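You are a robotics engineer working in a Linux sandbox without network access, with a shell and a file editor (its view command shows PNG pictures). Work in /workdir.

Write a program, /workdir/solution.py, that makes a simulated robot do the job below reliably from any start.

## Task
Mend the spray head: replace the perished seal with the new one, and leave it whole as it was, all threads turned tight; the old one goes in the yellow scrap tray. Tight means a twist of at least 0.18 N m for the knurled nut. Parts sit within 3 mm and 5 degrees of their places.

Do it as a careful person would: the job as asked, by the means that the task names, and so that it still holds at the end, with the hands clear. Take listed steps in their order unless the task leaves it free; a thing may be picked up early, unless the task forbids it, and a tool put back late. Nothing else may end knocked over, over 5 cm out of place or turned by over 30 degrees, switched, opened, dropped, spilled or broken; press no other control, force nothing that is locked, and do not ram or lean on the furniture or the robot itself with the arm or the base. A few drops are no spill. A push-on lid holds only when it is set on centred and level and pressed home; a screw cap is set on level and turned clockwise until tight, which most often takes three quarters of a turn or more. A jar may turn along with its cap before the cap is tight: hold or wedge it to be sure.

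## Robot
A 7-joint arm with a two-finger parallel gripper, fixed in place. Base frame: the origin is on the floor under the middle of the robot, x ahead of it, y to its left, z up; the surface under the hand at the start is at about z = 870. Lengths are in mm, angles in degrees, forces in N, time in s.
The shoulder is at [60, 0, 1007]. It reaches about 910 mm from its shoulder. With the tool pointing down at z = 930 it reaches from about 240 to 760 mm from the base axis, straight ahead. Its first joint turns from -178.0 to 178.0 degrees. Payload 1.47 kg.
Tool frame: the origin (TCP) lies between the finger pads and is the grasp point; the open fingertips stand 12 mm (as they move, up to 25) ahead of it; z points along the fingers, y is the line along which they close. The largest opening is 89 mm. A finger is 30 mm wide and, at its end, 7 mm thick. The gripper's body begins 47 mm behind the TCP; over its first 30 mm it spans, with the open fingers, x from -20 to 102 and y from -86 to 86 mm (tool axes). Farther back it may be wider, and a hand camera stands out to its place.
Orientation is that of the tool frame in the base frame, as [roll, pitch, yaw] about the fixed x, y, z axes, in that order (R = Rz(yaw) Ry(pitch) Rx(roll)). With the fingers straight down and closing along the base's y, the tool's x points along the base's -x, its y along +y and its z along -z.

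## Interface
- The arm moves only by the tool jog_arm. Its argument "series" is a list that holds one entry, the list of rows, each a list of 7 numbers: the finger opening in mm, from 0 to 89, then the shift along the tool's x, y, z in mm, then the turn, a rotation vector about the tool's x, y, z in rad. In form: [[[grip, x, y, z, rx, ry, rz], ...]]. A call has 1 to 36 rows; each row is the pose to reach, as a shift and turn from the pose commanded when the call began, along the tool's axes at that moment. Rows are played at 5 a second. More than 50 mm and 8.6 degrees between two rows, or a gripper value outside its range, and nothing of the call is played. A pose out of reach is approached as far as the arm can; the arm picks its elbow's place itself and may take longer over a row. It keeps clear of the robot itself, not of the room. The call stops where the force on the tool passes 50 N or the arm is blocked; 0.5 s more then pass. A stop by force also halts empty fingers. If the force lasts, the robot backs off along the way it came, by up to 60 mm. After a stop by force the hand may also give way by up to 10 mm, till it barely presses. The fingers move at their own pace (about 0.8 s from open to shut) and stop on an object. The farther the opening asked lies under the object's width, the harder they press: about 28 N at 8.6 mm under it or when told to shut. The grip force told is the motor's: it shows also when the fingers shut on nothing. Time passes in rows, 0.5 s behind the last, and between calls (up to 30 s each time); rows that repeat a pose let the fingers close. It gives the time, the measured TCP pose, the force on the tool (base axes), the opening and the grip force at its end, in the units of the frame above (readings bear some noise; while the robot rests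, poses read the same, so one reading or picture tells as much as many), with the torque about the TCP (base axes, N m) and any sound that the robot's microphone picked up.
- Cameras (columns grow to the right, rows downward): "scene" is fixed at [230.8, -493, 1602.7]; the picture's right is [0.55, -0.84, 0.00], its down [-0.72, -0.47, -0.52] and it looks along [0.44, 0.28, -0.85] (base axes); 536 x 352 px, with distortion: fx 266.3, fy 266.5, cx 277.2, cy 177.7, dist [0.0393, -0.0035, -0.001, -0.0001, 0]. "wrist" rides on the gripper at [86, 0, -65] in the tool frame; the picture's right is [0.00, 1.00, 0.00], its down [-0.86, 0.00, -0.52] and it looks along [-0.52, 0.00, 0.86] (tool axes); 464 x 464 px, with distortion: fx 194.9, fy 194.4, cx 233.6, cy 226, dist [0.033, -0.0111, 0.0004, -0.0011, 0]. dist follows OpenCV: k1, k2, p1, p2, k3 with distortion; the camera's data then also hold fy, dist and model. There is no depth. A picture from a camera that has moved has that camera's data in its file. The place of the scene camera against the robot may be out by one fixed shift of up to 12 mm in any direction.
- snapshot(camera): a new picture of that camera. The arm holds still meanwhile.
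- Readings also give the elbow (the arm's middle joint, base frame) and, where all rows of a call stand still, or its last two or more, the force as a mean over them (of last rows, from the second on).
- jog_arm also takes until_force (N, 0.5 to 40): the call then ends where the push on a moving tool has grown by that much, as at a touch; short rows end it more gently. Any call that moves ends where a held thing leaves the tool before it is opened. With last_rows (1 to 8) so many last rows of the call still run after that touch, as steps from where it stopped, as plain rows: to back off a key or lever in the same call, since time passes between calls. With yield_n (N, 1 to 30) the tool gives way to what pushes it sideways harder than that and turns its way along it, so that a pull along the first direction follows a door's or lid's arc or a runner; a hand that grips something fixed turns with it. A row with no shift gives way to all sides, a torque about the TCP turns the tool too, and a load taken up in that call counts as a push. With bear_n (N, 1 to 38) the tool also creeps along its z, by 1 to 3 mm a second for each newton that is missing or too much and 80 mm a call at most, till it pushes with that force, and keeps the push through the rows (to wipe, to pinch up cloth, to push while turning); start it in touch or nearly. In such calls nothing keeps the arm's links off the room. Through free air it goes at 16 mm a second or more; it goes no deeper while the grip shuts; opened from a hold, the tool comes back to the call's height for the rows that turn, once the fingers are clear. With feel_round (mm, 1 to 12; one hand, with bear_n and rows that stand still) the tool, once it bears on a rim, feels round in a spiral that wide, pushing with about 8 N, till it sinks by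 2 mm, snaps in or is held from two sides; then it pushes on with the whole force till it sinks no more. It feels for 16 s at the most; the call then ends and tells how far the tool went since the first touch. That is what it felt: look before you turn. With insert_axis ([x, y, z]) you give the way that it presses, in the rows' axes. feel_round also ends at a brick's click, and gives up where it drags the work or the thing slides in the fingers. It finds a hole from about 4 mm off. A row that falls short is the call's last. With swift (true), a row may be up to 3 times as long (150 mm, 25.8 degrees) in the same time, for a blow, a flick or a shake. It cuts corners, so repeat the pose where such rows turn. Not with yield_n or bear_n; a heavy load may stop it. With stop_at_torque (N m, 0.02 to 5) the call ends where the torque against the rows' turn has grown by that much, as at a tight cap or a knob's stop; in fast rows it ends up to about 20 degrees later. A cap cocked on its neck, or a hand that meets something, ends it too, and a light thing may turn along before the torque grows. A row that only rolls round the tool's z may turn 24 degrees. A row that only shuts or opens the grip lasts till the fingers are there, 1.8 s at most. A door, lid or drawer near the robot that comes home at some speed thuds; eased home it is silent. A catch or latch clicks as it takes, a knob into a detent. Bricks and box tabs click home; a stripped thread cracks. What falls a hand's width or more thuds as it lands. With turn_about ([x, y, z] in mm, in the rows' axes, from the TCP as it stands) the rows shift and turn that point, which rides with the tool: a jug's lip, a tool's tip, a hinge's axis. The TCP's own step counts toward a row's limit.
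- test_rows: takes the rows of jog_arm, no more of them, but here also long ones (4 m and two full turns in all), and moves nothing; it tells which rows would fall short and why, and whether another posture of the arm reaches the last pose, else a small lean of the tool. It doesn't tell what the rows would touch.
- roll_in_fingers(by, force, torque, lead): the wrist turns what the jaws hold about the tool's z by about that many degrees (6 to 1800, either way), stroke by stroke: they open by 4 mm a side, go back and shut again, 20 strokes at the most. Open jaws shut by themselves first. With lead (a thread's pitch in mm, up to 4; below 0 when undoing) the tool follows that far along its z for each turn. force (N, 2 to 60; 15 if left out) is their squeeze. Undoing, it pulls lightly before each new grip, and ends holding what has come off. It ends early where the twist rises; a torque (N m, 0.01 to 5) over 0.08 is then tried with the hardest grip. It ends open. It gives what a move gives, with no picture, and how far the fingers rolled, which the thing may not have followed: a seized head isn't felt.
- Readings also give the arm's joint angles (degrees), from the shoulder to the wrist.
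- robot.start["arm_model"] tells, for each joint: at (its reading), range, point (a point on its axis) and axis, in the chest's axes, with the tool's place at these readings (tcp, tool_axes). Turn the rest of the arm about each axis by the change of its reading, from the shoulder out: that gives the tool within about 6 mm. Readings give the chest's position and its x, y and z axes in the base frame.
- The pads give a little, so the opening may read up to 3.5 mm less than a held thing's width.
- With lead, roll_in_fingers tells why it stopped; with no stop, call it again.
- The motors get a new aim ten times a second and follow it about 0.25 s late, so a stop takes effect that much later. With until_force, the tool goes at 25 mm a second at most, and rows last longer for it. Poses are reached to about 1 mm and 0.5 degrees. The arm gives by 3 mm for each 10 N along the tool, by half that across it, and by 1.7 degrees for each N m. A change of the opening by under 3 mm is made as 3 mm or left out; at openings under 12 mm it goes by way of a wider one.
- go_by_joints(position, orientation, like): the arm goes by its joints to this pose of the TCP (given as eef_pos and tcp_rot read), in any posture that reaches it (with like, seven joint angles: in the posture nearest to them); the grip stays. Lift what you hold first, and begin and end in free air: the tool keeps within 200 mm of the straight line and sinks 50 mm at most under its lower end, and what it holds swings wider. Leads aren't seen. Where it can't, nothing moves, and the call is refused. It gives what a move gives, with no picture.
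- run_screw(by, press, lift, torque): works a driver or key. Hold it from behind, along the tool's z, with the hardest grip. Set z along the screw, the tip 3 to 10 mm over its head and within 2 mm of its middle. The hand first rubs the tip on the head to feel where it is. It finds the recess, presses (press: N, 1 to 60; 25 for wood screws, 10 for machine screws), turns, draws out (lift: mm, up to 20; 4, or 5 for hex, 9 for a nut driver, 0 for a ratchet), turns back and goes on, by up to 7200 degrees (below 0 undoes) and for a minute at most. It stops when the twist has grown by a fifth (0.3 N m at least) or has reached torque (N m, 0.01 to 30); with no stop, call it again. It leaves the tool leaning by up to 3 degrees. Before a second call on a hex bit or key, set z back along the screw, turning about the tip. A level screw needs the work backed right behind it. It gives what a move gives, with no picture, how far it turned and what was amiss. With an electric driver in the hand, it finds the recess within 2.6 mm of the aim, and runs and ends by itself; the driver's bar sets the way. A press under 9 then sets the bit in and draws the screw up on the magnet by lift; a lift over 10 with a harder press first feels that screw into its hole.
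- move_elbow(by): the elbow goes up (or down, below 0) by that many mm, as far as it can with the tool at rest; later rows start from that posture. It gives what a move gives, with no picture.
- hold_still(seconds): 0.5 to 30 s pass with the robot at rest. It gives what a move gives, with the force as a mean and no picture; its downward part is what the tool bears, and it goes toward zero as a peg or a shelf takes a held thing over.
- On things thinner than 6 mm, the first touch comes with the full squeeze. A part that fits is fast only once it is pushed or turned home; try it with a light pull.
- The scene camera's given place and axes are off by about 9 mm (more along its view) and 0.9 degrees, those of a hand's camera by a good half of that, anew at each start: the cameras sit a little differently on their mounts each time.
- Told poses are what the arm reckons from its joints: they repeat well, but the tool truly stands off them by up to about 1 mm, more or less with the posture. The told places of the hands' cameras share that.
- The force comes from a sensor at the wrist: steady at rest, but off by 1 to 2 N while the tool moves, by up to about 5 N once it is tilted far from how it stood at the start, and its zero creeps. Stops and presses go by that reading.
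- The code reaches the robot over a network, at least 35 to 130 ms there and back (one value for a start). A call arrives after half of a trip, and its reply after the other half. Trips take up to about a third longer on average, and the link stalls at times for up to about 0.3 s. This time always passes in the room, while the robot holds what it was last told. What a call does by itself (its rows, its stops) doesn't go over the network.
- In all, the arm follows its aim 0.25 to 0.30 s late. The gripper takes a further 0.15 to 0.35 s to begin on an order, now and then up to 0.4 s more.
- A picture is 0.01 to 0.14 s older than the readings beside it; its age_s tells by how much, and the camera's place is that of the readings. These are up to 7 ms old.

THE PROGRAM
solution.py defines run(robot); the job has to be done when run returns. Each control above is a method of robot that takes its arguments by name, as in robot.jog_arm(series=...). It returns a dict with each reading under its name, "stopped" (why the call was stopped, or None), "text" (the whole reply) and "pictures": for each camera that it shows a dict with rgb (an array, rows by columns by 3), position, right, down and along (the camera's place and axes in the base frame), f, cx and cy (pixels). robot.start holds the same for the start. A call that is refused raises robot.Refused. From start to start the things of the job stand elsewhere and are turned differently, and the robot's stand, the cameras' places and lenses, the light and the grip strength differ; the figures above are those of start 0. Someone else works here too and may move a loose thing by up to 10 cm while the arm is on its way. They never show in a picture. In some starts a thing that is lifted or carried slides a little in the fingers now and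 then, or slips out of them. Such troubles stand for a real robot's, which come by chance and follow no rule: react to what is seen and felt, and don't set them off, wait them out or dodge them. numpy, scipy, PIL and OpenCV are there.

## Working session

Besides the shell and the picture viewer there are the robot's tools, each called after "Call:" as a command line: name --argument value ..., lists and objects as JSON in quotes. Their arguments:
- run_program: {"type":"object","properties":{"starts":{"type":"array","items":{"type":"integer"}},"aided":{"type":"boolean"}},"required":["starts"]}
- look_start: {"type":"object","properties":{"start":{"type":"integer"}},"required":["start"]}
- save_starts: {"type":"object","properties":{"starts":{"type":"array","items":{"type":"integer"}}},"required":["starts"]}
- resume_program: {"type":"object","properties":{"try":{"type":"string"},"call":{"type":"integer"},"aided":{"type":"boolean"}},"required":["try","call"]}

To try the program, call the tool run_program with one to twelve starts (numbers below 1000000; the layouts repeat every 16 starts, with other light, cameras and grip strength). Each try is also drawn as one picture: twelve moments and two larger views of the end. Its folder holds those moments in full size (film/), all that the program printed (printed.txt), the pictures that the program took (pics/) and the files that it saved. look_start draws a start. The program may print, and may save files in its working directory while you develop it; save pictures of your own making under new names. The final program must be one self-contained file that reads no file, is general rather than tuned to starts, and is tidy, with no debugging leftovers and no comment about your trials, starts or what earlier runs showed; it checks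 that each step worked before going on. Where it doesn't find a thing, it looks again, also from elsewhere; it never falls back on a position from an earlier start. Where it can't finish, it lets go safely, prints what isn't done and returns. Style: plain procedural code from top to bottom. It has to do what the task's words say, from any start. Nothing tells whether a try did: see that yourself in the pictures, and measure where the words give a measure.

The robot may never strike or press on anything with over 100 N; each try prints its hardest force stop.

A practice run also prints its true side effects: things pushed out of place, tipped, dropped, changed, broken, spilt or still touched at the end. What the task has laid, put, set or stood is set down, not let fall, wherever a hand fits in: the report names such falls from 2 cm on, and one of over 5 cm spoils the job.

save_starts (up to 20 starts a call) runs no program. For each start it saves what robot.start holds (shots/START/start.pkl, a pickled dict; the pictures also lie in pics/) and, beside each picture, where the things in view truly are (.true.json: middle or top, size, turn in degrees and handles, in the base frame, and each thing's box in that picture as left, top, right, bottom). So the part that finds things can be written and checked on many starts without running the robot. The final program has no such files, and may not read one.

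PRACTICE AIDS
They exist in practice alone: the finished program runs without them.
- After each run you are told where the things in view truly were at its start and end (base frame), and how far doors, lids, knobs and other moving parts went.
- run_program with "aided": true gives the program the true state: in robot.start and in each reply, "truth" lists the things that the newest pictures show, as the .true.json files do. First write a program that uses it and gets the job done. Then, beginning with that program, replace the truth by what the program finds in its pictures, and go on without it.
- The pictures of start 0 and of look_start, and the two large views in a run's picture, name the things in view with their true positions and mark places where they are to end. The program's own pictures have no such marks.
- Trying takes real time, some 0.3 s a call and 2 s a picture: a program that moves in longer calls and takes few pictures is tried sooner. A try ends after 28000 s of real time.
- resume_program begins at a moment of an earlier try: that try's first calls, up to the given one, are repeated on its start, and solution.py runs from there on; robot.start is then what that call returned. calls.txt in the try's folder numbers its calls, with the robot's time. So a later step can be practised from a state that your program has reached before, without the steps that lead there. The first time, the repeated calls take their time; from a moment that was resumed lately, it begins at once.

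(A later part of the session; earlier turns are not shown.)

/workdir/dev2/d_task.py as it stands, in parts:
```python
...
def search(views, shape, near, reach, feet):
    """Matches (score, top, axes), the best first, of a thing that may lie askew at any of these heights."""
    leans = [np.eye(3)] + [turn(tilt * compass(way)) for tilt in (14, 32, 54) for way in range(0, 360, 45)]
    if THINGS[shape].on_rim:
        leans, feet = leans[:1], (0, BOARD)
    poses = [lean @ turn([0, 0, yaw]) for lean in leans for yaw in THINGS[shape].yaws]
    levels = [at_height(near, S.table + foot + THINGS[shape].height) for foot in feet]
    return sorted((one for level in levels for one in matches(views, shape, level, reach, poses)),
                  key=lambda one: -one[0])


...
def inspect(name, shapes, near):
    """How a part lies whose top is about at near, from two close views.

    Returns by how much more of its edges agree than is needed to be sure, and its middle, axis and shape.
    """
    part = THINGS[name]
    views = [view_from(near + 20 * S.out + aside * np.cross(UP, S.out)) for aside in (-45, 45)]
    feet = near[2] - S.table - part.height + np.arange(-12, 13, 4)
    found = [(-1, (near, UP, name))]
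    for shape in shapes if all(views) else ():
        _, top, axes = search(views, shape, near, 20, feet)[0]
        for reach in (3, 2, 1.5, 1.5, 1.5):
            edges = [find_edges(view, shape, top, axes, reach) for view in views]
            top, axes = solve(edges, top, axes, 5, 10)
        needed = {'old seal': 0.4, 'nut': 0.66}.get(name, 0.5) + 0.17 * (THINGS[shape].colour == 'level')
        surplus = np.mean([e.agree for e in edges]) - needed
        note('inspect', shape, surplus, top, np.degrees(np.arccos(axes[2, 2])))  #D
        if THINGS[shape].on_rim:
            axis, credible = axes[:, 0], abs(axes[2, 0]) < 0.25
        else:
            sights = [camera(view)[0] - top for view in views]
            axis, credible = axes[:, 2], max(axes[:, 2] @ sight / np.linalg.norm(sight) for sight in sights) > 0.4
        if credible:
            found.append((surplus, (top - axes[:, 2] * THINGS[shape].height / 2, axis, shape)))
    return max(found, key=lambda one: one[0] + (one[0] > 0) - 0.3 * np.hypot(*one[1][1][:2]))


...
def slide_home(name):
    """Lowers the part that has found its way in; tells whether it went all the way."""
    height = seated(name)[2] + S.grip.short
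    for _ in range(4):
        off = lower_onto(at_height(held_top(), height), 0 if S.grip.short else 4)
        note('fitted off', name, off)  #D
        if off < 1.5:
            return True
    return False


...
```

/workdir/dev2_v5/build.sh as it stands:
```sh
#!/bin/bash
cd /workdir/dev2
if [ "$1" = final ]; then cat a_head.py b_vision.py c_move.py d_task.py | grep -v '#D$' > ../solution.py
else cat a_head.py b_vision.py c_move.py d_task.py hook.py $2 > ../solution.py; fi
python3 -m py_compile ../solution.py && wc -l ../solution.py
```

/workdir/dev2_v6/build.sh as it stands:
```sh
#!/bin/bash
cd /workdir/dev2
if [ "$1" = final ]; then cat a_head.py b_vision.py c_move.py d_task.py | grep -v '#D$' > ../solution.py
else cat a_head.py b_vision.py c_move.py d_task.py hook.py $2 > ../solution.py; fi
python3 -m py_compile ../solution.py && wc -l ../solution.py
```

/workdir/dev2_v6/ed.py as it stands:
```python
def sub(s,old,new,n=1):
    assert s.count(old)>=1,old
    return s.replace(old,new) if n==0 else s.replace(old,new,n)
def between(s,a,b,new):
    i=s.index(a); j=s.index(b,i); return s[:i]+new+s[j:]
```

```bash
cd /workdir/dev2; python3 - <<'E'
from ed import *
s=open('d_task.py').read()
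s=sub(s,"        if off < 1.5:\n","        if off < 2:\n")
s=sub(s,'''    """Matches (score, top, axes), the best first, of a thing that may lie askew at any of these heights."""
''','''    """Matches (score, top, axes), the best first, of a thing that may lie askew at any of these heights.

    One on its rim can only stand upright, on the table or on the board.
    """
''')
s=sub(s,'''    Returns by how much more of its edges agree than is needed to be sure, and its middle, axis and shape.
''','''    Returns by how much more of its edges agree than is needed to be sure, and its middle, axis and shape.
    A face that would be seen edge on is not believed, as any straight edge fits it.
''')
open('d_task.py','w').write(s)
E
./build.sh final; cd ..; cp solution.py final_v2.py; diff final_v1.py final_v2.py; awk 'length>120' solution.py | wc -l; grep -n 'dbg\|note(\|#D\|open(' solution.py; python3 -m pyflakes solution.py 2>&1 | head
```

```text
1536 ../solution.py
28a29
> TIPPING = -45       # the lean at which a part that stood on its rim is set down, to settle flat
67c68
< def thing(colour, edges, height, radius, yaws=(0,), rounding=0.0, **more):
---
> def thing(colour, edges, height, radius, yaws=(0,), rounding=0.0, on_rim=False, **more):
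70c71,81
<                            rounding=rounding, **more)
---
>                            rounding=rounding, on_rim=on_rim, **more)
> 
> 
> def wheel(colour, radius, width):
>     """A part that stands on its rim, its axis along x. Each edge point has the normals of its two faces."""
>     angles = np.radians(np.arange(0, 360, 10) + np.array([[-5], [0], [5]]))
>     before, spokes, after = np.stack([0 * angles, np.cos(angles), np.sin(angles)], -1)
>     rim, axle = radius * spokes - [0, 0, radius], np.tile([1, 0, 0], (36, 1))
>     edges = [np.c_[rim + side * width / 2 * axle, spokes, side * axle] for side in (1, -1)]
>     edges += [np.c_[rim + along * width * axle, before, after] for along in np.linspace(-0.3, 0.3, 5)]
>     return thing(colour, np.vstack(edges), 2 * radius, radius, range(0, 180, 10), on_rim=True)
93a105,107
>     'nut on its rim': wheel('dark', 13.25, 12),
>     'ring on its rim': wheel('blue', 29.6, 18),
>     'plate on its rim': wheel('level', 24.5, 20),
201c215,220
<     shape = THINGS[name]
---
>     shape, eye = THINGS[name], (camera(view)[0] - top) @ axes
>     if shape.on_rim:
>         points, one, other = np.hsplit(shape.edges, 3)
>         sense = np.sign(((eye - points) * one).sum(1)) - np.sign(((eye - points) * other).sum(1))
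>         tangents = (sense[:, None] * np.cross(one, other))[sense != 0]
>         return top + points[sense != 0] @ axes.T, tangents / np.linalg.norm(tangents, axis=1, keepdims=True) @ axes.T
203d221
<     eye = (camera(view)[0] - top) @ axes
241a260,262
>             if shape.on_rim:
>                 tangents = tangents - (points - eye) * tangents[:, 2:] / (points[:, 2:] - eye[2])
>                 tangents /= np.linalg.norm(tangents, axis=1, keepdims=True)
245a267,268
>                 one_sided = np.hypot(((tx - tx.mean()) * fits).mean(0), ((ty - ty.mean()) * fits).mean(0))
>                 score = score - 0.7 * one_sided / len(views)
445,446c468,469
< def plan_move(source, target, axis=UP, windings=(1,)):
<     """The stance for picking a part up, with a lean that also suits the place where it goes."""
---
> def plan_move(source, target, axis=UP, windings=(1,), liked=0):
>     """The stance for picking a part up, with a lean near the liked one that also suits the place where it goes."""
448c471
<     for lean in range(0, 36, 3):
---
>     for off, lean in sorted((abs(lean - liked), lean) for lean in range(0, 36, 3)):
451,452c474,475
<         best = min(best, (0.5 * lean + cost + later_cost, stance, min(free, later_free)))
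<         if best[0] < 0.5 * (lean + 3):
---
>         best = min(best, (0.5 * off + cost + later_cost, stance, min(free, later_free)))
>         if best[0] < 0.5 * (off + 3):
863c886,889
<     """Matches (score, top, axes), the best first, of a thing that may lie askew at any of these heights."""
---
>     """Matches (score, top, axes), the best first, of a thing that may lie askew at any of these heights.
> 
>     One on its rim can only stand upright, on the table or on the board.
>     """
864a891,892
>     if THINGS[shape].on_rim:
>         leans, feet = leans[:1], (0, BOARD)
889a918
>     A face that would be seen edge on is not believed, as any straight edge fits it.
902c931,937
<         found.append((surplus, (top - axes[:, 2] * part.height / 2, axes[:, 2], shape)))
---
>         if THINGS[shape].on_rim:
>             axis, credible = axes[:, 0], abs(axes[2, 0]) < 0.25
>         else:
>             sights = [camera(view)[0] - top for view in views]
>             axis, credible = axes[:, 2], max(axes[:, 2] @ sight / np.linalg.norm(sight) for sight in sights) > 0.4
>         if credible:
>             found.append((surplus, (top - axes[:, 2] * THINGS[shape].height / 2, axis, shape)))
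908c943
<     part = THINGS[name]
---
>     part, on_rim = THINGS[name], THINGS[shape].on_rim
919c954,956
<         S.fallen[name] = SimpleNamespace(axis=axis, upturned=shape != name, on_table=on_table)
---
>         S.fallen[name] = SimpleNamespace(axis=axis, upturned=shape != name, on_table=on_table, on_rim=on_rim)
>     if on_rim:
>         mark(name, middle, middle[2] + part.radius, radius=part.radius)
924c961
<     shapes = [shape for shape in (name, f'upturned {name}') if shape in THINGS]
---
>     shapes = [shape for shape in (name, f'upturned {name}', f'{name} on its rim') if shape in THINGS]
947a985
>         tips = part.height / 2 - 7 if S.fallen[name].on_rim else part.tips
949c987
<                                release=width + 11, tips=part.tips, short=0, shifts=(-10, 10))
---
>                                release=width + 11, tips=tips, short=0, shifts=(-10, 10))
975c1013,1014
<     return max((STUD_TOP + 6 if on_head else BOARD + 24) - foot, 20)
---
>     on_rim = name in S.fallen and S.fallen[name].on_rim
>     return max((STUD_TOP + 6 if on_head else BOARD + 24) - foot, 20) + on_rim * THINGS[name].radius
1255c1294
<         if off < 1.5:
---
>         if off < 2:
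1307c1346
<     stance = plan_move(here, at_spot(name, grip), lie.axis, (1, -1))
---
>     stance = plan_move(here, at_spot(name, grip), lie.axis, (1, -1), 21 * lie.on_rim)
1310c1349,1350
<     S.lean = np.clip(S.lean - np.degrees(np.arcsin(lie.axis @ compass(stance[0]))), -30, 30)
---
>     level = S.lean - np.degrees(np.arcsin(lie.axis @ compass(stance[0])))
>     S.lean = TIPPING if lie.on_rim else np.clip(level, -30, 30)
0
python3.13: No module named pyflakes
```

Call:
run_program --starts '[352001,467206,588809,673615,747200,828812,905607,174410,246403,531214,619205,961613]'

```text
start 352001: the program ran to its end; ended at 543 s after 305 calls; force stops 0; side effects: none; picture: runs/047_start352001/film.png
truly, at the start (base frame, mm): spray head middle [614.0, -161.0, 926.0], turned -145.0 degrees; new seal middle [567.0, -267.0, 891.0], turned -135.0 degrees; spray plate middle [614.0, -161.0, 950.0], turned -145.0 degrees; guard ring middle [614.0, -161.0, 955.0], turned -145.0 degrees; knurled nut middle [614.0, -161.0, 968.0], turned -145.0 degrees; yellow scrap tray top [488.0, -297.0, 882.0], turned -135.0 degrees; scrap tray middle [488.0, -297.0, 887.0], turned -135.0 degrees; repair board middle [605.0, -180.0, 882.0], turned -135.0 degrees; steel parts dish middle [318.0, -318.0, 891.0], turned -135.0 degrees; urn control knob drawer middle [693.0, -396.0, 1115.0], slid to -0.0 (shut 0.0, open 135.0); peeler hose tail drawer middle [693.0, -396.0, 1200.0], slid to 0.0 (shut 0.0, open 135.0); laundry control knob drawer middle [693.0, -396.0, 1030.0], slid to 0.0 (shut 0.0, open 135.0); plug fuse middle [795.0, -258.0, 1035.0], turned 130.0 degrees; sink hose tail drawer middle [693.0, -396.0, 1285.0], slid to 0.0 (shut 0.0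, open 135.0); urn plug fuse drawer middle [566.0, -523.0, 1115.0], slid to 0.0 (shut 0.0, open 135.0); urn lid knob drawer middle [820.0, -269.0, 1115.0], slid to 0.0 (shut 0.0, open 135.0)
truly, at the end (base frame, mm): spray head middle [616.0, -160.0, 926.0], turned -145.0 degrees; spray plate middle [616.0, -160.0, 950.0], turned -153.0 degrees; guard ring middle [616.0, -160.0, 955.0], turned -153.0 degrees; knurled nut middle [616.0, -160.0, 968.0], turned -92.0 degrees; perished seal middle [489.0, -297.0, 886.0], turned 144.0 degrees; yellow scrap tray top [489.0, -297.0, 882.0], turned -135.0 degrees; repair board middle [605.0, -180.0, 882.0], turned -135.0 degrees; scrap tray middle [489.0, -297.0, 887.0], turned -135.0 degrees; laundry plug fuse drawer middle [820.0, -269.0, 1030.0], slid to -0.0 (shut 0.0, open 135.0); urn lid knob drawer middle [820.0, -269.0, 1115.0], slid to 0.0 (shut 0.0, open 135.0); laundry control knob drawer middle [693.0, -396.0, 1030.0], slid to 0.0 (shut 0.0, open 135.0); urn control knob drawer middle [693.0, -396.0, 1115.0], slid to -0.0 (shut 0.0, open 135.0); peeler control knob drawer middle [820.0, -269.0, 1200.0], slid to 0.0 (shut 0.0, open 135.0); steel parts dish middle [318.0, -318.0, 891.0], turned -135.0 degrees; peeler hose tail drawer middle [693.0, -396.0, 1200.0], slid to 0.0 (shut 0.0, open 135.0); sink sealing ring drawer middle [820.0, -269.0, 1285.0], slid to -0.0 (shut 0.0, open 135.0)
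truly, parts that move: urn control knob drawer slides from 0 (shut) to 135 (open) mm: -0 at the start, -0 to -0 on the way, -0 at the end; peeler hose tail drawer slides from 0 (shut) to 135 (open) mm: 0 at the start, 0 to 0 on the way, 0 at the end; laundry control knob drawer slides from 0 (shut) to 135 (open) mm: 0 at the start, 0 to 0 on the way, 0 at the end; sink hose tail drawer slides from 0 (shut) to 135 (open) mm: 0 at the start, 0 to 0 on the way, 0 at the end; urn plug fuse drawer slides from 0 (shut) to 135 (open) mm: 0 at the start, 0 to 0 on the way, 0 at the end; urn lid knob drawer slides from 0 (shut) to 135 (open) mm: 0 at the start, 0 to 0 on the way, 0 at the end; peeler table foot drawer slides from 0 (shut) to 135 (open) mm: 0 at the start, 0 to 0 on the way, 0 at the end; peeler control knob drawer slides from 0 (shut) to 135 (open) mm: 0 at the start, 0 to 0 on the way, 0 at the end
The spray head is mended.

start 467206: the program ran to its end; ended at 557 s after 302 calls; force stops 0; side effects: none; picture: runs/047_start467206/film.png
truly, at the start (base frame, mm): spray head middle [555.0, -202.0, 926.0], turned -135.0 degrees; new seal middle [532.0, -303.0, 891.0], turned -135.0 degrees; spray plate middle [555.0, -202.0, 950.0], turned -135.0 degrees; guard ring middle [555.0, -202.0, 955.0], turned -135.0 degrees; knurled nut middle [555.0, -202.0, 968.0], turned -135.0 degrees; yellow scrap tray top [453.0, -332.0, 882.0], turned -135.0 degrees; scrap tray middle [453.0, -332.0, 887.0], turned -135.0 degrees; steel parts dish middle [283.0, -354.0, 891.0], turned -135.0 degrees; repair board middle [569.0, -216.0, 882.0], turned -135.0 degrees; urn control knob drawer middle [658.0, -431.0, 1115.0], slid to -0.0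 (shut 0.0, open 135.0); peeler hose tail drawer middle [658.0, -431.0, 1200.0], slid to 0.0 (shut 0.0, open 135.0); table foot middle [553.0, -524.0, 1029.0], turned 114.0 degrees; laundry control knob drawer middle [658.0, -431.0, 1030.0], slid to 0.0 (shut 0.0, open 135.0); urn plug fuse drawer middle [530.0, -559.0, 1115.0], slid to 0.0 (shut 0.0, open 135.0); peeler table foot drawer middle [530.0, -559.0, 1200.0], slid to 0.0 (shut 0.0, open 135.0); sink hose tail drawer middle [658.0, -431.0, 1285.0], slid to 0.0 (shut 0.0, open 135.0)
truly, at the end (base frame, mm): spray head middle [557.0, -202.0, 926.0], turned -135.0 degrees; spray plate middle [557.0, -202.0, 950.0], turned -143.0 degrees; guard ring middle [558.0, -202.0, 955.0], turned -143.0 degrees; knurled nut middle [557.0, -202.0, 968.0], turned -90.0 degrees; perished seal middle [454.0, -333.0, 886.0], turned 155.0 degrees; yellow scrap tray top [453.0, -332.0, 882.0], turned -135.0 degrees; repair board middle [570.0, -216.0, 882.0], turned -135.0 degrees; scrap tray middle [453.0, -332.0, 887.0], turned -135.0 degrees; steel parts dish middle [283.0, -354.0, 891.0], turned -135.0 degrees; laundry plug fuse drawer middle [785.0, -304.0, 1030.0], slid to -0.0 (shut 0.0, open 135.0); laundry control knob drawer middle [658.0, -431.0, 1030.0], slid to 0.0 (shut 0.0, open 135.0); urn lid knob drawer middle [785.0, -304.0, 1115.0], slid to 0.0 (shut 0.0, open 135.0); urn control knob drawer middle [658.0, -431.0, 1115.0], slid to -0.0 (shut 0.0, open 135.0); peeler control knob drawer middle [785.0, -304.0, 1200.0], slid to 0.0 (shut 0.0, open 135.0); peeler hose tail drawer middle [658.0, -431.0, 1200.0], slid to 0.0 (shut 0.0, open 135.0); sink sealing ring drawer middle [785.0, -304.0, 1285.0], slid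 to -0.0 (shut 0.0, open 135.0)
truly, parts that move: urn control knob drawer slides from 0 (shut) to 135 (open) mm: -0 at the start, -0 to -0 on the way, -0 at the end; peeler hose tail drawer slides from 0 (shut) to 135 (open) mm: 0 at the start, 0 to 0 on the way, 0 at the end; laundry control knob drawer slides from 0 (shut) to 135 (open) mm: 0 at the start, 0 to 0 on the way, 0 at the end; urn plug fuse drawer slides from 0 (shut) to 135 (open) mm: 0 at the start, 0 to 0 on the way, 0 at the end; peeler table foot drawer slides from 0 (shut) to 135 (open) mm: 0 at the start, 0 to 0 on the way, 0 at the end; sink hose tail drawer slides from 0 (shut) to 135 (open) mm: 0 at the start, 0 to 0 on the way, 0 at the end; laundry plug fuse drawer slides from 0 (shut) to 135 (open) mm: -0 at the start, -0 to -0 on the way, -0 at the end; urn lid knob drawer slides from 0 (shut) to 135 (open) mm: 0 at the start, 0 to 0 on the way, 0 at the end
The spray head is mended.

start 588809: the program ran to its end; ended at 537 s after 297 calls; force stops 0; side effects: none; picture: runs/047_start588809/film.png
truly, at the start (base frame, mm): spray head middle [617.0, -90.0, 926.0], turned -131.0 degrees; new seal middle [567.0, -197.0, 891.0], turned -135.0 degrees; spray plate middle [617.0, -90.0, 950.0], turned -131.0 degrees; guard ring middle [617.0, -90.0, 955.0], turned -131.0 degrees; knurled nut middle [617.0, -90.0, 968.0], turned -131.0 degrees; yellow scrap tray top [496.0, -154.0, 882.0], turned 148.0 degrees; plug fuse middle [542.0, -429.0, 1120.0], turned 97.0 degrees; steel parts dish middle [318.0, -247.0, 891.0], turned -135.0 degrees; scrap tray middle [496.0, -154.0, 887.0], turned 148.0 degrees; peeler table foot drawer middle [566.0, -453.0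, 1200.0], slid to 0.0 (shut 0.0, open 135.0); sink table foot drawer middle [566.0, -453.0, 1285.0], slid to 0.0 (shut 0.0, open 135.0); peeler hose tail drawer middle [693.0, -325.0, 1200.0], slid to 0.0 (shut 0.0, open 135.0); sink hose tail drawer middle [693.0, -325.0, 1285.0], slid to 0.0 (shut 0.0, open 135.0); urn plug fuse drawer middle [566.0, -453.0, 1115.0], slid to 0.0 (shut 0.0, open 135.0); urn control knob drawer middle [693.0, -325.0, 1115.0], slid to -0.0 (shut 0.0, open 135.0); laundry table foot drawer middle [566.0, -453.0, 1030.0], slid to 0.0 (shut 0.0, open 135.0)
truly, at the end (base frame, mm): spray head middle [616.0, -90.0, 926.0], turned -132.0 degrees; spray plate middle [616.0, -90.0, 950.0], turned -139.0 degrees; guard ring middle [615.0, -90.0, 955.0], turned -142.0 degrees; knurled nut middle [616.0, -90.0, 968.0], turned -71.0 degrees; perished seal middle [496.0, -156.0, 886.0], turned -134.0 degrees; yellow scrap tray top [496.0, -154.0, 882.0], turned 148.0 degrees; repair board middle [604.0, -110.0, 882.0], turned -135.0 degrees; scrap tray middle [496.0, -154.0, 887.0], turned 148.0 degrees; laundry plug fuse drawer middle [820.0, -198.0, 1030.0], slid to -0.0 (shut 0.0, open 135.0); urn lid knob drawer middle [820.0, -198.0, 1115.0], slid to 0.0 (shut 0.0, open 135.0); laundry control knob drawer middle [693.0, -325.0, 1030.0], slid to 0.0 (shut 0.0, open 135.0); urn control knob drawer middle [693.0, -325.0, 1115.0], slid to -0.0 (shut 0.0, open 135.0); peeler control knob drawer middle [820.0, -198.0, 1200.0], slid to 0.0 (shut 0.0, open 135.0); steel parts dish middle [318.0, -247.0, 891.0], turned -135.0 degrees; peeler hose tail drawer middle [693.0, -325.0, 1200.0], slid to 0.0 (shut 0.0, open 135.0); sink sealing ring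 drawer middle [820.0, -198.0, 1285.0], slid to -0.0 (shut 0.0, open 135.0)
truly, parts that move: peeler table foot drawer slides from 0 (shut) to 135 (open) mm: 0 at the start, 0 to 0 on the way, 0 at the end; sink table foot drawer slides from 0 (shut) to 135 (open) mm: 0 at the start, 0 to 0 on the way, 0 at the end; peeler hose tail drawer slides from 0 (shut) to 135 (open) mm: 0 at the start, 0 to 0 on the way, 0 at the end; sink hose tail drawer slides from 0 (shut) to 135 (open) mm: 0 at the start, 0 to 0 on the way, 0 at the end; urn plug fuse drawer slides from 0 (shut) to 135 (open) mm: 0 at the start, 0 to 0 on the way, 0 at the end; urn control knob drawer slides from 0 (shut) to 135 (open) mm: -0 at the start, -0 to -0 on the way, -0 at the end; laundry table foot drawer slides from 0 (shut) to 135 (open) mm: 0 at the start, 0 to 0 on the way, 0 at the end; peeler tap washer drawer slides from 0 (shut) to 135 (open) mm: 0 at the start, 0 to 0 on the way, 0 at the end
The spray head is mended.

start 673615: the program ran to its end; ended at 512 s after 301 calls; force stops 0; side effects: none; picture: runs/047_start673615/film.png
truly, at the start (base frame, mm): spray head middle [517.0, -193.0, 926.0], turned -131.0 degrees; new seal middle [461.0, -303.0, 891.0], turned -135.0 degrees; spray plate middle [517.0, -193.0, 950.0], turned -131.0 degrees; guard ring middle [517.0, -193.0, 955.0], turned -131.0 degrees; knurled nut middle [517.0, -193.0, 968.0], turned -131.0 degrees; yellow scrap tray top [382.0, -332.0, 882.0], turned -135.0 degrees; spray head leaflet middle [762.0, 128.0, 1003.0], turned -138.0 degrees; repair board middle [499.0, -216.0, 882.0], turned -135.0 degrees; peeler control knob drawer middle [714.0, -304.0, 1200.0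], slid to 0.0 (shut 0.0, open 135.0); sink sealing ring drawer middle [714.0, -304.0, 1285.0], slid to -0.0 (shut 0.0, open 135.0)
truly, at the end (base frame, mm): spray head middle [518.0, -195.0, 926.0], turned -131.0 degrees; spray plate middle [517.0, -194.0, 950.0], turned -141.0 degrees; guard ring middle [517.0, -194.0, 955.0], turned -141.0 degrees; knurled nut middle [518.0, -195.0, 968.0], turned -78.0 degrees; perished seal middle [382.0, -334.0, 886.0], turned 158.0 degrees; yellow scrap tray top [382.0, -333.0, 882.0], turned -135.0 degrees; repair board middle [499.0, -216.0, 882.0], turned -135.0 degrees; scrap tray middle [382.0, -333.0, 887.0], turned -135.0 degrees; laundry plug fuse drawer middle [714.0, -304.0, 1030.0], slid to -0.0 (shut 0.0, open 135.0); urn lid knob drawer middle [714.0, -304.0, 1115.0], slid to 0.0 (shut 0.0, open 135.0); laundry control knob drawer middle [587.0, -431.0, 1030.0], slid to 0.0 (shut 0.0, open 135.0); peeler control knob drawer middle [714.0, -304.0, 1200.0], slid to 0.0 (shut 0.0, open 135.0); steel parts dish middle [212.0, -354.0, 891.0], turned -135.0 degrees; peeler hose tail drawer middle [587.0, -431.0, 1200.0], slid to 0.0 (shut 0.0, open 135.0); sink sealing ring drawer middle [714.0, -304.0, 1285.0], slid to -0.0 (shut 0.0, open 135.0); laundry sealing ring drawer middle [841.0, -177.0, 1030.0], slid to 0.0 (shut 0.0, open 135.0)
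truly, parts that move: peeler control knob drawer slides from 0 (shut) to 135 (open) mm: 0 at the start, 0 to 0 on the way, 0 at the end; sink sealing ring drawer slides from 0 (shut) to 135 (open) mm: -0 at the start, -0 to -0 on the way, -0 at the end; peeler hose tail drawer slides from 0 (shut) to 135 (open) mm: 0 at the start, 0 to 0 on the way, 0 at the end; urn control knob drawer slides from 0 (shut) to 135 (open) mm: -0 at the start, -0 to -0 on the way, -0 at the end; sink hose tail drawer slides from 0 (shut) to 135 (open) mm: 0 at the start, 0 to 0 on the way, 0 at the end; urn lid knob drawer slides from 0 (shut) to 135 (open) mm: 0 at the start, 0 to 0 on the way, 0 at the end; laundry control knob drawer slides from 0 (shut) to 135 (open) mm: 0 at the start, 0 to 0 on the way, 0 at the end; peeler table foot drawer slides from 0 (shut) to 135 (open) mm: 0 at the start, 0 to 0 on the way, 0 at the end
The spray head is mended.

start 747200: the program ran to its end; ended at 669 s after 342 calls; force stops 0; side effects: none; picture: runs/047_start747200/film.png
truly, at the start (base frame, mm): spray head middle [678.0, -150.0, 926.0], turned -137.0 degrees; new seal middle [610.0, -247.0, 891.0], turned -137.0 degrees; spray plate middle [678.0, -150.0, 950.0], turned -137.0 degrees; guard ring middle [678.0, -150.0, 955.0], turned -137.0 degrees; knurled nut middle [678.0, -150.0, 968.0], turned -137.0 degrees; yellow scrap tray top [528.0, -180.0, 882.0], turned 89.0 degrees; scrap tray middle [528.0, -180.0, 887.0], turned 89.0 degrees; steel parts dish middle [318.0, -247.0, 891.0], turned -135.0 degrees; peeler hose tail drawer middle [693.0, -325.0, 1200.0], slid to 0.0 (shut 0.0, open 135.0); urn control knob drawer middle [693.0, -325.0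, 1115.0], slid to -0.0 (shut 0.0, open 135.0); sink hose tail drawer middle [693.0, -325.0, 1285.0], slid to 0.0 (shut 0.0, open 135.0); peeler table foot drawer middle [566.0, -453.0, 1200.0], slid to 0.0 (shut 0.0, open 135.0); repair board middle [651.0, -161.0, 882.0], turned -137.0 degrees; urn plug fuse drawer middle [566.0, -453.0, 1115.0], slid to 0.0 (shut 0.0, open 135.0); sink table foot drawer middle [566.0, -453.0, 1285.0], slid to 0.0 (shut 0.0, open 135.0); laundry control knob drawer middle [693.0, -325.0, 1030.0], slid to 0.0 (shut 0.0, open 135.0)
truly, at the end (base frame, mm): spray head middle [678.0, -150.0, 926.0], turned -137.0 degrees; spray plate middle [678.0, -150.0, 950.0], turned -137.0 degrees; guard ring middle [692.0, 60.0, 879.0], turned -136.0 degrees; knurled nut middle [559.0, -34.0, 878.0], turned -78.0 degrees; perished seal middle [528.0, -180.0, 886.0], turned -176.0 degrees; yellow scrap tray top [528.0, -180.0, 882.0], turned 89.0 degrees; spray head leaflet middle [802.0, 307.0, 1003.0], turned -137.0 degrees; scrap tray middle [528.0, -180.0, 887.0], turned 89.0 degrees; repair board middle [651.0, -161.0, 882.0], turned -137.0 degrees; laundry plug fuse drawer middle [820.0, -198.0, 1030.0], slid to -0.0 (shut 0.0, open 135.0); urn lid knob drawer middle [820.0, -198.0, 1115.0], slid to 0.0 (shut 0.0, open 135.0); peeler control knob drawer middle [820.0, -198.0, 1200.0], slid to 0.0 (shut 0.0, open 135.0); laundry sealing ring drawer middle [948.0, -71.0, 1030.0], slid to 0.0 (shut 0.0, open 135.0); urn sealing ring drawer middle [948.0, -71.0, 1115.0], slid to 0.0 (shut 0.0, open 135.0)
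truly, parts that move: peeler hose tail drawer slides from 0 (shut) to 135 (open) mm: 0 at the start, 0 to 0 on the way, 0 at the end; urn control knob drawer slides from 0 (shut) to 135 (open) mm: -0 at the start, -0 to -0 on the way, -0 at the end; sink hose tail drawer slides from 0 (shut) to 135 (open) mm: 0 at the start, 0 to 0 on the way, 0 at the end; peeler table foot drawer slides from 0 (shut) to 135 (open) mm: 0 at the start, 0 to 0 on the way, 0 at the end; urn plug fuse drawer slides from 0 (shut) to 135 (open) mm: 0 at the start, 0 to 0 on the way, 0 at the end; sink table foot drawer slides from 0 (shut) to 135 (open) mm: 0 at the start, 0 to 0 on the way, 0 at the end; laundry control knob drawer slides from 0 (shut) to 135 (open) mm: 0 at the start, 0 to 0 on the way, 0 at the end; laundry table foot drawer slides from 0 (shut) to 135 (open) mm: 0 at the start, 0 to 0 on the way, 0 at the end
the ring was not caught; trying again
Stopped: there is no room for the hand. Not done: fit the ring, fit the nut, tighten the nut.

start 828812: the program ran to its end; ended at 560 s after 311 calls; force stops 0; side effects: none; picture: runs/047_start828812/film.png
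truly, at the start (base frame, mm): spray head middle [657.0, -130.0, 926.0], turned -136.0 degrees; new seal middle [602.0, -232.0, 891.0], turned -135.0 degrees; spray plate middle [657.0, -130.0, 950.0], turned -136.0 degrees; guard ring middle [657.0, -130.0, 955.0], turned -136.0 degrees; knurled nut middle [657.0, -130.0, 968.0], turned -136.0 degrees; yellow scrap tray top [621.0, -307.0, 879.0], turned 136.0 degrees; steel parts dish middle [354.0, -283.0, 891.0], turned -135.0 degrees; peeler table foot drawer middle [601.0, -488.0, 1200.0], slid to 0.0 (shut 0.0, open 135.0); urn plug fuse drawer middle [601.0, -488.0, 1115.0], slid to 0.0 (shut 0.0, open 135.0); peeler hose tail drawer middle [728.0, -361.0, 1200.0], slid to 0.0 (shut 0.0, open 135.0); urn control knob drawer middle [728.0, -361.0, 1115.0], slid to -0.0 (shut 0.0, open 135.0); table foot middle [623.0, -454.0, 1029.0], turned 114.0 degrees; sink table foot drawer middle [601.0, -488.0, 1285.0], slid to 0.0 (shut 0.0, open 135.0); table foot middle [561.0, -505.0, 1029.0], turned 105.0 degrees; scrap tray middle [622.0, -308.0, 884.0], turned 136.0 degrees; repair board middle [640.0, -145.0, 882.0], turned -135.0 degrees
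truly, at the end (base frame, mm): spray head middle [656.0, -131.0, 926.0], turned -136.0 degrees; spray plate middle [656.0, -131.0, 950.0], turned -144.0 degrees; guard ring middle [656.0, -132.0, 955.0], turned -142.0 degrees; knurled nut middle [656.0, -131.0, 968.0], turned -80.0 degrees; perished seal middle [624.0, -311.0, 882.0], turned -133.0 degrees; yellow scrap tray top [621.0, -308.0, 879.0], turned 135.0 degrees; repair board middle [639.0, -145.0, 882.0], turned -135.0 degrees; scrap tray middle [622.0, -309.0, 884.0], turned 135.0 degrees; laundry plug fuse drawer middle [856.0, -233.0, 1030.0], slid to -0.0 (shut 0.0, open 135.0); urn lid knob drawer middle [856.0, -233.0, 1115.0], slid to 0.0 (shut 0.0, open 135.0); laundry control knob drawer middle [728.0, -361.0, 1030.0], slid to 0.0 (shut 0.0, open 135.0); urn control knob drawer middle [728.0, -361.0, 1115.0], slid to -0.0 (shut 0.0, open 135.0); peeler control knob drawer middle [856.0, -233.0, 1200.0], slid to 0.0 (shut 0.0, open 135.0); steel parts dish middle [354.0, -283.0, 891.0], turned -135.0 degrees; peeler hose tail drawer middle [728.0, -361.0, 1200.0], slid to 0.0 (shut 0.0, open 135.0); sink sealing ring drawer middle [856.0, -233.0, 1285.0], slid to -0.0 (shut 0.0, open 135.0)
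truly, parts that move: peeler table foot drawer slides from 0 (shut) to 135 (open) mm: 0 at the start, 0 to 0 on the way, 0 at the end; urn plug fuse drawer slides from 0 (shut) to 135 (open) mm: 0 at the start, 0 to 0 on the way, 0 at the end; peeler hose tail drawer slides from 0 (shut) to 135 (open) mm: 0 at the start, 0 to 0 on the way, 0 at the end; urn control knob drawer slides from 0 (shut) to 135 (open) mm: -0 at the start, -0 to -0 on the way, -0 at the end; sink table foot drawer slides from 0 (shut) to 135 (open) mm: 0 at the start, 0 to 0 on the way, 0 at the end; laundry plug fuse drawer slides from 0 (shut) to 135 (open) mm: -0 at the start, -0 to -0 on the way, -0 at the end; urn lid knob drawer slides from 0 (shut) to 135 (open) mm: 0 at the start, 0 to 0 on the way, 0 at the end; laundry control knob drawer slides from 0 (shut) to 135 (open) mm: 0 at the start, 0 to 0 on the way, 0 at the end
The spray head is mended.

start 905607: the program ran to its end; ended at 550 s after 300 calls; force stops 0; side effects: none; picture: runs/047_start905607/film.png
truly, at the start (base frame, mm): spray head middle [675.0, -250.0, 926.0], turned -125.0 degrees; new seal middle [602.0, -373.0, 891.0], turned -135.0 degrees; spray plate middle [675.0, -250.0, 950.0], turned -125.0 degrees; guard ring middle [675.0, -250.0, 955.0], turned -125.0 degrees; knurled nut middle [675.0, -250.0, 968.0], turned -125.0 degrees; yellow scrap tray top [521.0, -305.0, 882.0], turned -112.0 degrees
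truly, at the end (base frame, mm): spray head middle [675.0, -252.0, 926.0], turned -126.0 degrees; spray plate middle [675.0, -252.0, 950.0], turned -132.0 degrees; guard ring middle [675.0, -251.0, 955.0], turned -129.0 degrees; knurled nut middle [675.0, -252.0, 968.0], turned -70.0 degrees; perished seal middle [521.0, -306.0, 886.0], turned -169.0 degrees; yellow scrap tray top [521.0, -305.0, 882.0], turned -112.0 degrees; repair board middle [640.0, -287.0, 882.0], turned -135.0 degrees; scrap tray middle [521.0, -305.0, 887.0], turned -112.0 degrees; laundry plug fuse drawer middle [856.0, -375.0, 1030.0], slid to -0.0 (shut 0.0, open 135.0); urn lid knob drawer middle [856.0, -375.0, 1115.0], slid to 0.0 (shut 0.0, open 135.0); laundry control knob drawer middle [728.0, -502.0, 1030.0], slid to 0.0 (shut 0.0, open 135.0); peeler control knob drawer middle [856.0, -375.0, 1200.0], slid to 0.0 (shut 0.0, open 135.0); urn control knob drawer middle [728.0, -502.0, 1115.0], slid to -0.0 (shut 0.0, open 135.0); peeler hose tail drawer middle [728.0, -502.0, 1200.0], slid to 0.0 (shut 0.0, open 135.0); steel parts dish middle [354.0, -424.0, 891.0], turned -135.0 degrees; laundry sealing ring drawer middle [983.0, -248.0, 1030.0], slid to 0.0 (shut 0.0, open 135.0)
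truly, parts that move: laundry plug fuse drawer slides from 0 (shut) to 135 (open) mm: -0 at the start, -0 to -0 on the way, -0 at the end; urn lid knob drawer slides from 0 (shut) to 135 (open) mm: 0 at the start, 0 to 0 on the way, 0 at the end; laundry control knob drawer slides from 0 (shut) to 135 (open) mm: 0 at the start, 0 to 0 on the way, 0 at the end; urn control knob drawer slides from 0 (shut) to 135 (open) mm: -0 at the start, -0 to -0 on the way, -0 at the end; peeler control knob drawer slides from 0 (shut) to 135 (open) mm: 0 at the start, 0 to 0 on the way, 0 at the end; peeler hose tail drawer slides from 0 (shut) to 135 (open) mm: 0 at the start, 0 to 0 on the way, 0 at the end; laundry sealing ring drawer slides from 0 (shut) to 135 (open) mm: 0 at the start, 0 to 0 on the way, 0 at the end; urn sealing ring drawer slides from 0 (shut) to 135 (open) mm: 0 at the start, 0 to 0 on the way, 0 at the end
the disc slipped out of the fingers; trying again
The spray head is mended.

start 174410: the program ran to its end; ended at 569 s after 312 calls; force stops 0; side effects: none; picture: runs/047_start174410/film.png
truly, at the start (base frame, mm): spray head middle [628.0, -91.0, 926.0], turned -121.0 degrees; new seal middle [567.0, -197.0, 891.0], turned -135.0 degrees; spray plate middle [628.0, -91.0, 950.0], turned -121.0 degrees; guard ring middle [628.0, -91.0, 955.0], turned -121.0 degrees; knurled nut middle [628.0, -91.0, 968.0], turned -121.0 degrees; yellow scrap tray top [488.0, -226.0, 882.0], turned -135.0 degrees
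truly, at the end (base frame, mm): spray head middle [629.0, -91.0, 926.0], turned -121.0 degrees; spray plate middle [629.0, -91.0, 950.0], turned -132.0 degrees; guard ring middle [629.0, -91.0, 955.0], turned -134.0 degrees; knurled nut middle [629.0, -91.0, 968.0], turned -78.0 degrees; perished seal middle [488.0, -226.0, 886.0], turned 168.0 degrees; yellow scrap tray top [488.0, -226.0, 882.0], turned -135.0 degrees; repair board middle [605.0, -110.0, 882.0], turned -135.0 degrees; scrap tray middle [488.0, -226.0, 887.0], turned -135.0 degrees; laundry plug fuse drawer middle [820.0, -198.0, 1030.0], slid to -0.0 (shut 0.0, open 135.0); urn lid knob drawer middle [820.0, -198.0, 1115.0], slid to 0.0 (shut 0.0, open 135.0); laundry control knob drawer middle [693.0, -325.0, 1030.0], slid to 0.0 (shut 0.0, open 135.0); urn control knob drawer middle [693.0, -325.0, 1115.0], slid to -0.0 (shut 0.0, open 135.0); peeler hose tail drawer middle [693.0, -325.0, 1200.0], slid to 0.0 (shut 0.0, open 135.0); steel parts dish middle [318.0, -247.0, 891.0], turned -135.0 degrees; laundry sealing ring drawer middle [948.0, -71.0, 1030.0], slid to 0.0 (shut 0.0, open 135.0); spray head leaflet middle [870.0, 248.0, 1003.0], turned -137.0 degrees
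truly, parts that move: peeler table foot drawer slides from 0 (shut) to 135 (open) mm: 0 at the start, 0 to 0 on the way, 0 at the end; peeler hose tail drawer slides from 0 (shut) to 135 (open) mm: 0 at the start, 0 to 0 on the way, 0 at the end; urn plug fuse drawer slides from 0 (shut) to 135 (open) mm: 0 at the start, 0 to 0 on the way, 0 at the end; urn control knob drawer slides from 0 (shut) to 135 (open) mm: -0 at the start, -0 to -0 on the way, -0 at the end; sink table foot drawer slides from 0 (shut) to 135 (open) mm: 0 at the start, 0 to 0 on the way, 0 at the end; laundry table foot drawer slides from 0 (shut) to 135 (open) mm: 0 at the start, 0 to 0 on the way, 0 at the end; laundry control knob drawer slides from 0 (shut) to 135 (open) mm: 0 at the start, 0 to 0 on the way, 0 at the end; sink hose tail drawer slides from 0 (shut) to 135 (open) mm: 0 at the start, 0 to 0 on the way, 0 at the end
the disc is not seen where it was; trying again
The spray head is mended.

start 246403: the program ran to its end; ended at 536 s after 305 calls; force stops 0; side effects: none; picture: runs/047_start246403/film.png
truly, at the start (base frame, mm): spray head middle [510.0, -359.0, 926.0], turned -141.0 degrees; new seal middle [426.0, -479.0, 891.0], turned -135.0 degrees; spray plate middle [510.0, -359.0, 950.0], turned -141.0 degrees; guard ring middle [510.0, -359.0, 955.0], turned -141.0 degrees; knurled nut middle [510.0, -359.0, 968.0], turned -141.0 degrees; yellow scrap tray top [346.0, -509.0, 882.0], turned -135.0 degrees; steel parts dish middle [177.0, -530.0, 891.0], turned -135.0 degrees; scrap tray middle [346.0, -509.0, 887.0], turned -135.0 degrees; peeler hose tail drawer middle [552.0, -608.0, 1200.0], slid to 0.0 (shut 0.0, open 135.0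); sink hose tail drawer middle [552.0, -608.0, 1285.0], slid to 0.0 (shut 0.0, open 135.0); urn control knob drawer middle [552.0, -608.0, 1115.0], slid to -0.0 (shut 0.0, open 135.0); repair board middle [463.0, -392.0, 882.0], turned -135.0 degrees; peeler table foot drawer middle [424.0, -735.0, 1200.0], slid to 0.0 (shut 0.0, open 135.0); sink table foot drawer middle [424.0, -735.0, 1285.0], slid to 0.0 (shut 0.0, open 135.0); urn plug fuse drawer middle [424.0, -735.0, 1115.0], slid to 0.0 (shut 0.0, open 135.0)
truly, at the end (base frame, mm): spray head middle [508.0, -359.0, 926.0], turned -141.0 degrees; spray plate middle [508.0, -360.0, 950.0], turned -148.0 degrees; guard ring middle [507.0, -360.0, 955.0], turned -146.0 degrees; knurled nut middle [508.0, -359.0, 968.0], turned -80.0 degrees; perished seal middle [346.0, -508.0, 886.0], turned -90.0 degrees; yellow scrap tray top [346.0, -509.0, 882.0], turned -135.0 degrees; repair board middle [463.0, -392.0, 882.0], turned -135.0 degrees; scrap tray middle [346.0, -509.0, 887.0], turned -135.0 degrees; laundry plug fuse drawer middle [679.0, -481.0, 1030.0], slid to -0.0 (shut 0.0, open 135.0); urn lid knob drawer middle [679.0, -481.0, 1115.0], slid to 0.0 (shut 0.0, open 135.0); peeler control knob drawer middle [679.0, -481.0, 1200.0], slid to 0.0 (shut 0.0, open 135.0); laundry control knob drawer middle [552.0, -608.0, 1030.0], slid to 0.0 (shut 0.0, open 135.0); urn control knob drawer middle [552.0, -608.0, 1115.0], slid to -0.0 (shut 0.0, open 135.0); peeler hose tail drawer middle [552.0, -608.0, 1200.0], slid to 0.0 (shut 0.0, open 135.0); urn sealing ring drawer middle [806.0, -354.0, 1115.0], slid to 0.0 (shut 0.0, open 135.0); sink sealing ring drawer middle [679.0, -481.0, 1285.0], slid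 to -0.0 (shut 0.0, open 135.0)
truly, parts that move: peeler hose tail drawer slides from 0 (shut) to 135 (open) mm: 0 at the start, 0 to 0 on the way, 0 at the end; sink hose tail drawer slides from 0 (shut) to 135 (open) mm: 0 at the start, 0 to 0 on the way, 0 at the end; urn control knob drawer slides from 0 (shut) to 135 (open) mm: -0 at the start, -0 to -0 on the way, -0 at the end; peeler table foot drawer slides from 0 (shut) to 135 (open) mm: 0 at the start, 0 to 0 on the way, 0 at the end; sink table foot drawer slides from 0 (shut) to 135 (open) mm: 0 at the start, 0 to 0 on the way, 0 at the end; urn plug fuse drawer slides from 0 (shut) to 135 (open) mm: 0 at the start, 0 to 0 on the way, 0 at the end; laundry plug fuse drawer slides from 0 (shut) to 135 (open) mm: -0 at the start, -0 to -0 on the way, -0 at the end; urn lid knob drawer slides from 0 (shut) to 135 (open) mm: 0 at the start, 0 to 0 on the way, 0 at the end
The spray head is mended.

start 531214: the program ran to its end; ended at 611 s after 339 calls; force stops 0; side effects: none; picture: runs/047_start531214/film.png
truly, at the start (base frame, mm): spray head middle [644.0, -16.0, 926.0], turned -134.0 degrees; new seal middle [532.0, -161.0, 891.0], turned -135.0 degrees; spray plate middle [644.0, -16.0, 950.0], turned -134.0 degrees; guard ring middle [644.0, -16.0, 955.0], turned -134.0 degrees; knurled nut middle [644.0, -16.0, 968.0], turned -134.0 degrees; yellow scrap tray top [502.0, -66.0, 882.0], turned 128.0 degrees; steel parts dish middle [283.0, -212.0, 891.0], turned -135.0 degrees; peeler table foot drawer middle [530.0, -417.0, 1200.0], slid to 0.0 (shut 0.0, open 135.0); urn plug fuse drawer middle [530.0, -417.0, 1115.0], slid to 0.0 (shut 0.0, open 135.0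); sink table foot drawer middle [530.0, -417.0, 1285.0], slid to 0.0 (shut 0.0, open 135.0); laundry table foot drawer middle [530.0, -417.0, 1030.0], slid to 0.0 (shut 0.0, open 135.0); peeler hose tail drawer middle [658.0, -290.0, 1200.0], slid to 0.0 (shut 0.0, open 135.0); peeler tap washer drawer middle [403.0, -545.0, 1200.0], slid to 0.0 (shut 0.0, open 135.0); urn control knob drawer middle [658.0, -290.0, 1115.0], slid to -0.0 (shut 0.0, open 135.0); urn tap aerator drawer middle [403.0, -545.0, 1115.0], slid to 0.0 (shut 0.0, open 135.0); scrap tray middle [502.0, -66.0, 887.0], turned 128.0 degrees
truly, at the end (base frame, mm): spray head middle [645.0, -15.0, 926.0], turned -134.0 degrees; spray plate middle [646.0, -15.0, 950.0], turned -139.0 degrees; guard ring middle [646.0, -15.0, 955.0], turned -138.0 degrees; knurled nut middle [645.0, -15.0, 968.0], turned -115.0 degrees; perished seal middle [504.0, -67.0, 886.0], turned -133.0 degrees; yellow scrap tray top [503.0, -66.0, 882.0], turned 128.0 degrees; scrap tray middle [503.0, -66.0, 887.0], turned 128.0 degrees; repair board middle [570.0, -74.0, 882.0], turned -135.0 degrees; laundry plug fuse drawer middle [785.0, -163.0, 1030.0], slid to -0.0 (shut 0.0, open 135.0); urn lid knob drawer middle [785.0, -163.0, 1115.0], slid to 0.0 (shut 0.0, open 135.0); peeler control knob drawer middle [785.0, -163.0, 1200.0], slid to 0.0 (shut 0.0, open 135.0); spray head leaflet middle [819.0, 282.0, 1003.0], turned -140.0 degrees; laundry sealing ring drawer middle [912.0, -35.0, 1030.0], slid to 0.0 (shut 0.0, open 135.0); urn sealing ring drawer middle [912.0, -35.0, 1115.0], slid to 0.0 (shut 0.0, open 135.0); laundry control knob drawer middle [658.0, -290.0, 1030.0], slid to 0.0 (shut 0.0, open 135.0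); urn control knob drawer middle [658.0, -290.0, 1115.0], slid to -0.0 (shut 0.0, open 135.0)
truly, parts that move: peeler table foot drawer slides from 0 (shut) to 135 (open) mm: 0 at the start, 0 to 0 on the way, 0 at the end; urn plug fuse drawer slides from 0 (shut) to 135 (open) mm: 0 at the start, 0 to 0 on the way, 0 at the end; sink table foot drawer slides from 0 (shut) to 135 (open) mm: 0 at the start, 0 to 0 on the way, 0 at the end; laundry table foot drawer slides from 0 (shut) to 135 (open) mm: 0 at the start, 0 to 0 on the way, 0 at the end; peeler hose tail drawer slides from 0 (shut) to 135 (open) mm: 0 at the start, 0 to 0 on the way, 0 at the end; peeler tap washer drawer slides from 0 (shut) to 135 (open) mm: 0 at the start, 0 to 0 on the way, 0 at the end; urn control knob drawer slides from 0 (shut) to 135 (open) mm: -0 at the start, -0 to -0 on the way, -0 at the end; urn tap aerator drawer slides from 0 (shut) to 135 (open) mm: 0 at the start, 0 to 0 on the way, 0 at the end
The spray head is mended.

start 619205: the program ran to its end; ended at 558 s after 310 calls; force stops 0; side effects: none; picture: runs/047_start619205/film.png
truly, at the start (base frame, mm): spray head middle [433.0, -441.0, 926.0], turned -133.0 degrees; new seal middle [355.0, -550.0, 891.0], turned -135.0 degrees; spray plate middle [433.0, -441.0, 950.0], turned -133.0 degrees; guard ring middle [433.0, -441.0, 955.0], turned -133.0 degrees; knurled nut middle [433.0, -441.0, 968.0], turned -133.0 degrees; yellow scrap tray top [276.0, -580.0, 882.0], turned -135.0 degrees; steel parts dish middle [106.0, -601.0, 891.0], turned -135.0 degrees; scrap tray middle [276.0, -580.0, 887.0], turned -135.0 degrees; repair board middle [392.0, -463.0, 882.0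], turned -135.0 degrees; urn control knob drawer middle [481.0, -679.0, 1115.0], slid to -0.0 (shut 0.0, open 135.0); peeler hose tail drawer middle [481.0, -679.0, 1200.0], slid to 0.0 (shut 0.0, open 135.0); urn plug fuse drawer middle [354.0, -806.0, 1115.0], slid to 0.0 (shut 0.0, open 135.0); laundry control knob drawer middle [481.0, -679.0, 1030.0], slid to 0.0 (shut 0.0, open 135.0); peeler table foot drawer middle [354.0, -806.0, 1200.0], slid to 0.0 (shut 0.0, open 135.0); laundry table foot drawer middle [354.0, -806.0, 1030.0], slid to 0.0 (shut 0.0, open 135.0); sink hose tail drawer middle [481.0, -679.0, 1285.0], slid to 0.0 (shut 0.0, open 135.0)
truly, at the end (base frame, mm): spray head middle [432.0, -440.0, 926.0], turned -134.0 degrees; spray plate middle [432.0, -441.0, 950.0], turned -142.0 degrees; guard ring middle [432.0, -441.0, 955.0], turned -142.0 degrees; knurled nut middle [432.0, -440.0, 968.0], turned -76.0 degrees; perished seal middle [276.0, -578.0, 886.0], turned -73.0 degrees; yellow scrap tray top [275.0, -579.0, 882.0], turned -135.0 degrees; repair board middle [392.0, -463.0, 882.0], turned -135.0 degrees; scrap tray middle [275.0, -579.0, 887.0], turned -135.0 degrees; laundry plug fuse drawer middle [608.0, -552.0, 1030.0], slid to -0.0 (shut 0.0, open 135.0); urn lid knob drawer middle [608.0, -552.0, 1115.0], slid to 0.0 (shut 0.0, open 135.0); laundry control knob drawer middle [481.0, -679.0, 1030.0], slid to 0.0 (shut 0.0, open 135.0); urn control knob drawer middle [481.0, -679.0, 1115.0], slid to -0.0 (shut 0.0, open 135.0); peeler control knob drawer middle [608.0, -552.0, 1200.0], slid to 0.0 (shut 0.0, open 135.0); peeler hose tail drawer middle [481.0, -679.0, 1200.0], slid to 0.0 (shut 0.0, open 135.0); laundry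 sealing ring drawer middle [735.0, -424.0, 1030.0], slid to 0.0 (shut 0.0, open 135.0); steel parts dish middle [106.0, -601.0, 891.0], turned -135.0 degrees
truly, parts that move: urn control knob drawer slides from 0 (shut) to 135 (open) mm: -0 at the start, -0 to -0 on the way, -0 at the end; peeler hose tail drawer slides from 0 (shut) to 135 (open) mm: 0 at the start, 0 to 0 on the way, 0 at the end; urn plug fuse drawer slides from 0 (shut) to 135 (open) mm: 0 at the start, 0 to 0 on the way, 0 at the end; laundry control knob drawer slides from 0 (shut) to 135 (open) mm: 0 at the start, 0 to 0 on the way, 0 at the end; peeler table foot drawer slides from 0 (shut) to 135 (open) mm: 0 at the start, 0 to 0 on the way, 0 at the end; laundry table foot drawer slides from 0 (shut) to 135 (open) mm: 0 at the start, 0 to 0 on the way, 0 at the end; sink hose tail drawer slides from 0 (shut) to 135 (open) mm: 0 at the start, 0 to 0 on the way, 0 at the end; sink table foot drawer slides from 0 (shut) to 135 (open) mm: 0 at the start, 0 to 0 on the way, 0 at the end
The spray head is mended.

start 961613: the program ran to its end; ended at 674 s after 423 calls; force stops 0; side effects: none; picture: runs/047_start961613/film.png
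truly, at the start (base frame, mm): spray head middle [638.0, -234.0, 926.0], turned -128.0 degrees; new seal middle [567.0, -338.0, 891.0], turned -135.0 degrees; spray plate middle [638.0, -234.0, 950.0], turned -128.0 degrees; guard ring middle [638.0, -234.0, 955.0], turned -128.0 degrees; knurled nut middle [638.0, -234.0, 968.0], turned -128.0 degrees; yellow scrap tray top [488.0, -368.0, 882.0], turned -135.0 degrees
truly, at the end (base frame, mm): spray head middle [637.0, -233.0, 926.0], turned -128.0 degrees; spray plate middle [636.0, -233.0, 950.0], turned -137.0 degrees; guard ring middle [636.0, -233.0, 955.0], turned -135.0 degrees; knurled nut middle [637.0, -233.0, 968.0], turned -83.0 degrees; perished seal middle [486.0, -369.0, 886.0], turned 166.0 degrees; yellow scrap tray top [487.0, -368.0, 882.0], turned -135.0 degrees; repair board middle [604.0, -251.0, 882.0], turned -135.0 degrees; scrap tray middle [487.0, -368.0, 887.0], turned -135.0 degrees; laundry plug fuse drawer middle [820.0, -339.0, 1030.0], slid to -0.0 (shut 0.0, open 135.0); urn lid knob drawer middle [820.0, -339.0, 1115.0], slid to 0.0 (shut 0.0, open 135.0); laundry control knob drawer middle [693.0, -467.0, 1030.0], slid to 0.0 (shut 0.0, open 135.0); urn control knob drawer middle [693.0, -467.0, 1115.0], slid to -0.0 (shut 0.0, open 135.0); peeler control knob drawer middle [820.0, -339.0, 1200.0], slid to 0.0 (shut 0.0, open 135.0); peeler hose tail drawer middle [693.0, -467.0, 1200.0], slid to 0.0 (shut 0.0, open 135.0); steel parts dish middle [318.0, -389.0, 891.0], turned -135.0 degrees; sink sealing ring drawer middle [820.0, -339.0, 1285.0], slid to -0.0 (shut 0.0, open 135.0)
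truly, parts that move: laundry plug fuse drawer slides from 0 (shut) to 135 (open) mm: -0 at the start, -0 to -0 on the way, -0 at the end; urn lid knob drawer slides from 0 (shut) to 135 (open) mm: 0 at the start, 0 to 0 on the way, 0 at the end; laundry control knob drawer slides from 0 (shut) to 135 (open) mm: 0 at the start, 0 to 0 on the way, 0 at the end; urn control knob drawer slides from 0 (shut) to 135 (open) mm: -0 at the start, -0 to -0 on the way, -0 at the end; peeler control knob drawer slides from 0 (shut) to 135 (open) mm: 0 at the start, 0 to 0 on the way, 0 at the end; peeler hose tail drawer slides from 0 (shut) to 135 (open) mm: 0 at the start, 0 to 0 on the way, 0 at the end; laundry sealing ring drawer slides from 0 (shut) to 135 (open) mm: 0 at the start, 0 to 0 on the way, 0 at the end; urn sealing ring drawer slides from 0 (shut) to 135 (open) mm: 0 at the start, 0 to 0 on the way, 0 at the end
the nut does not go on; trying again
The spray head is mended.
```

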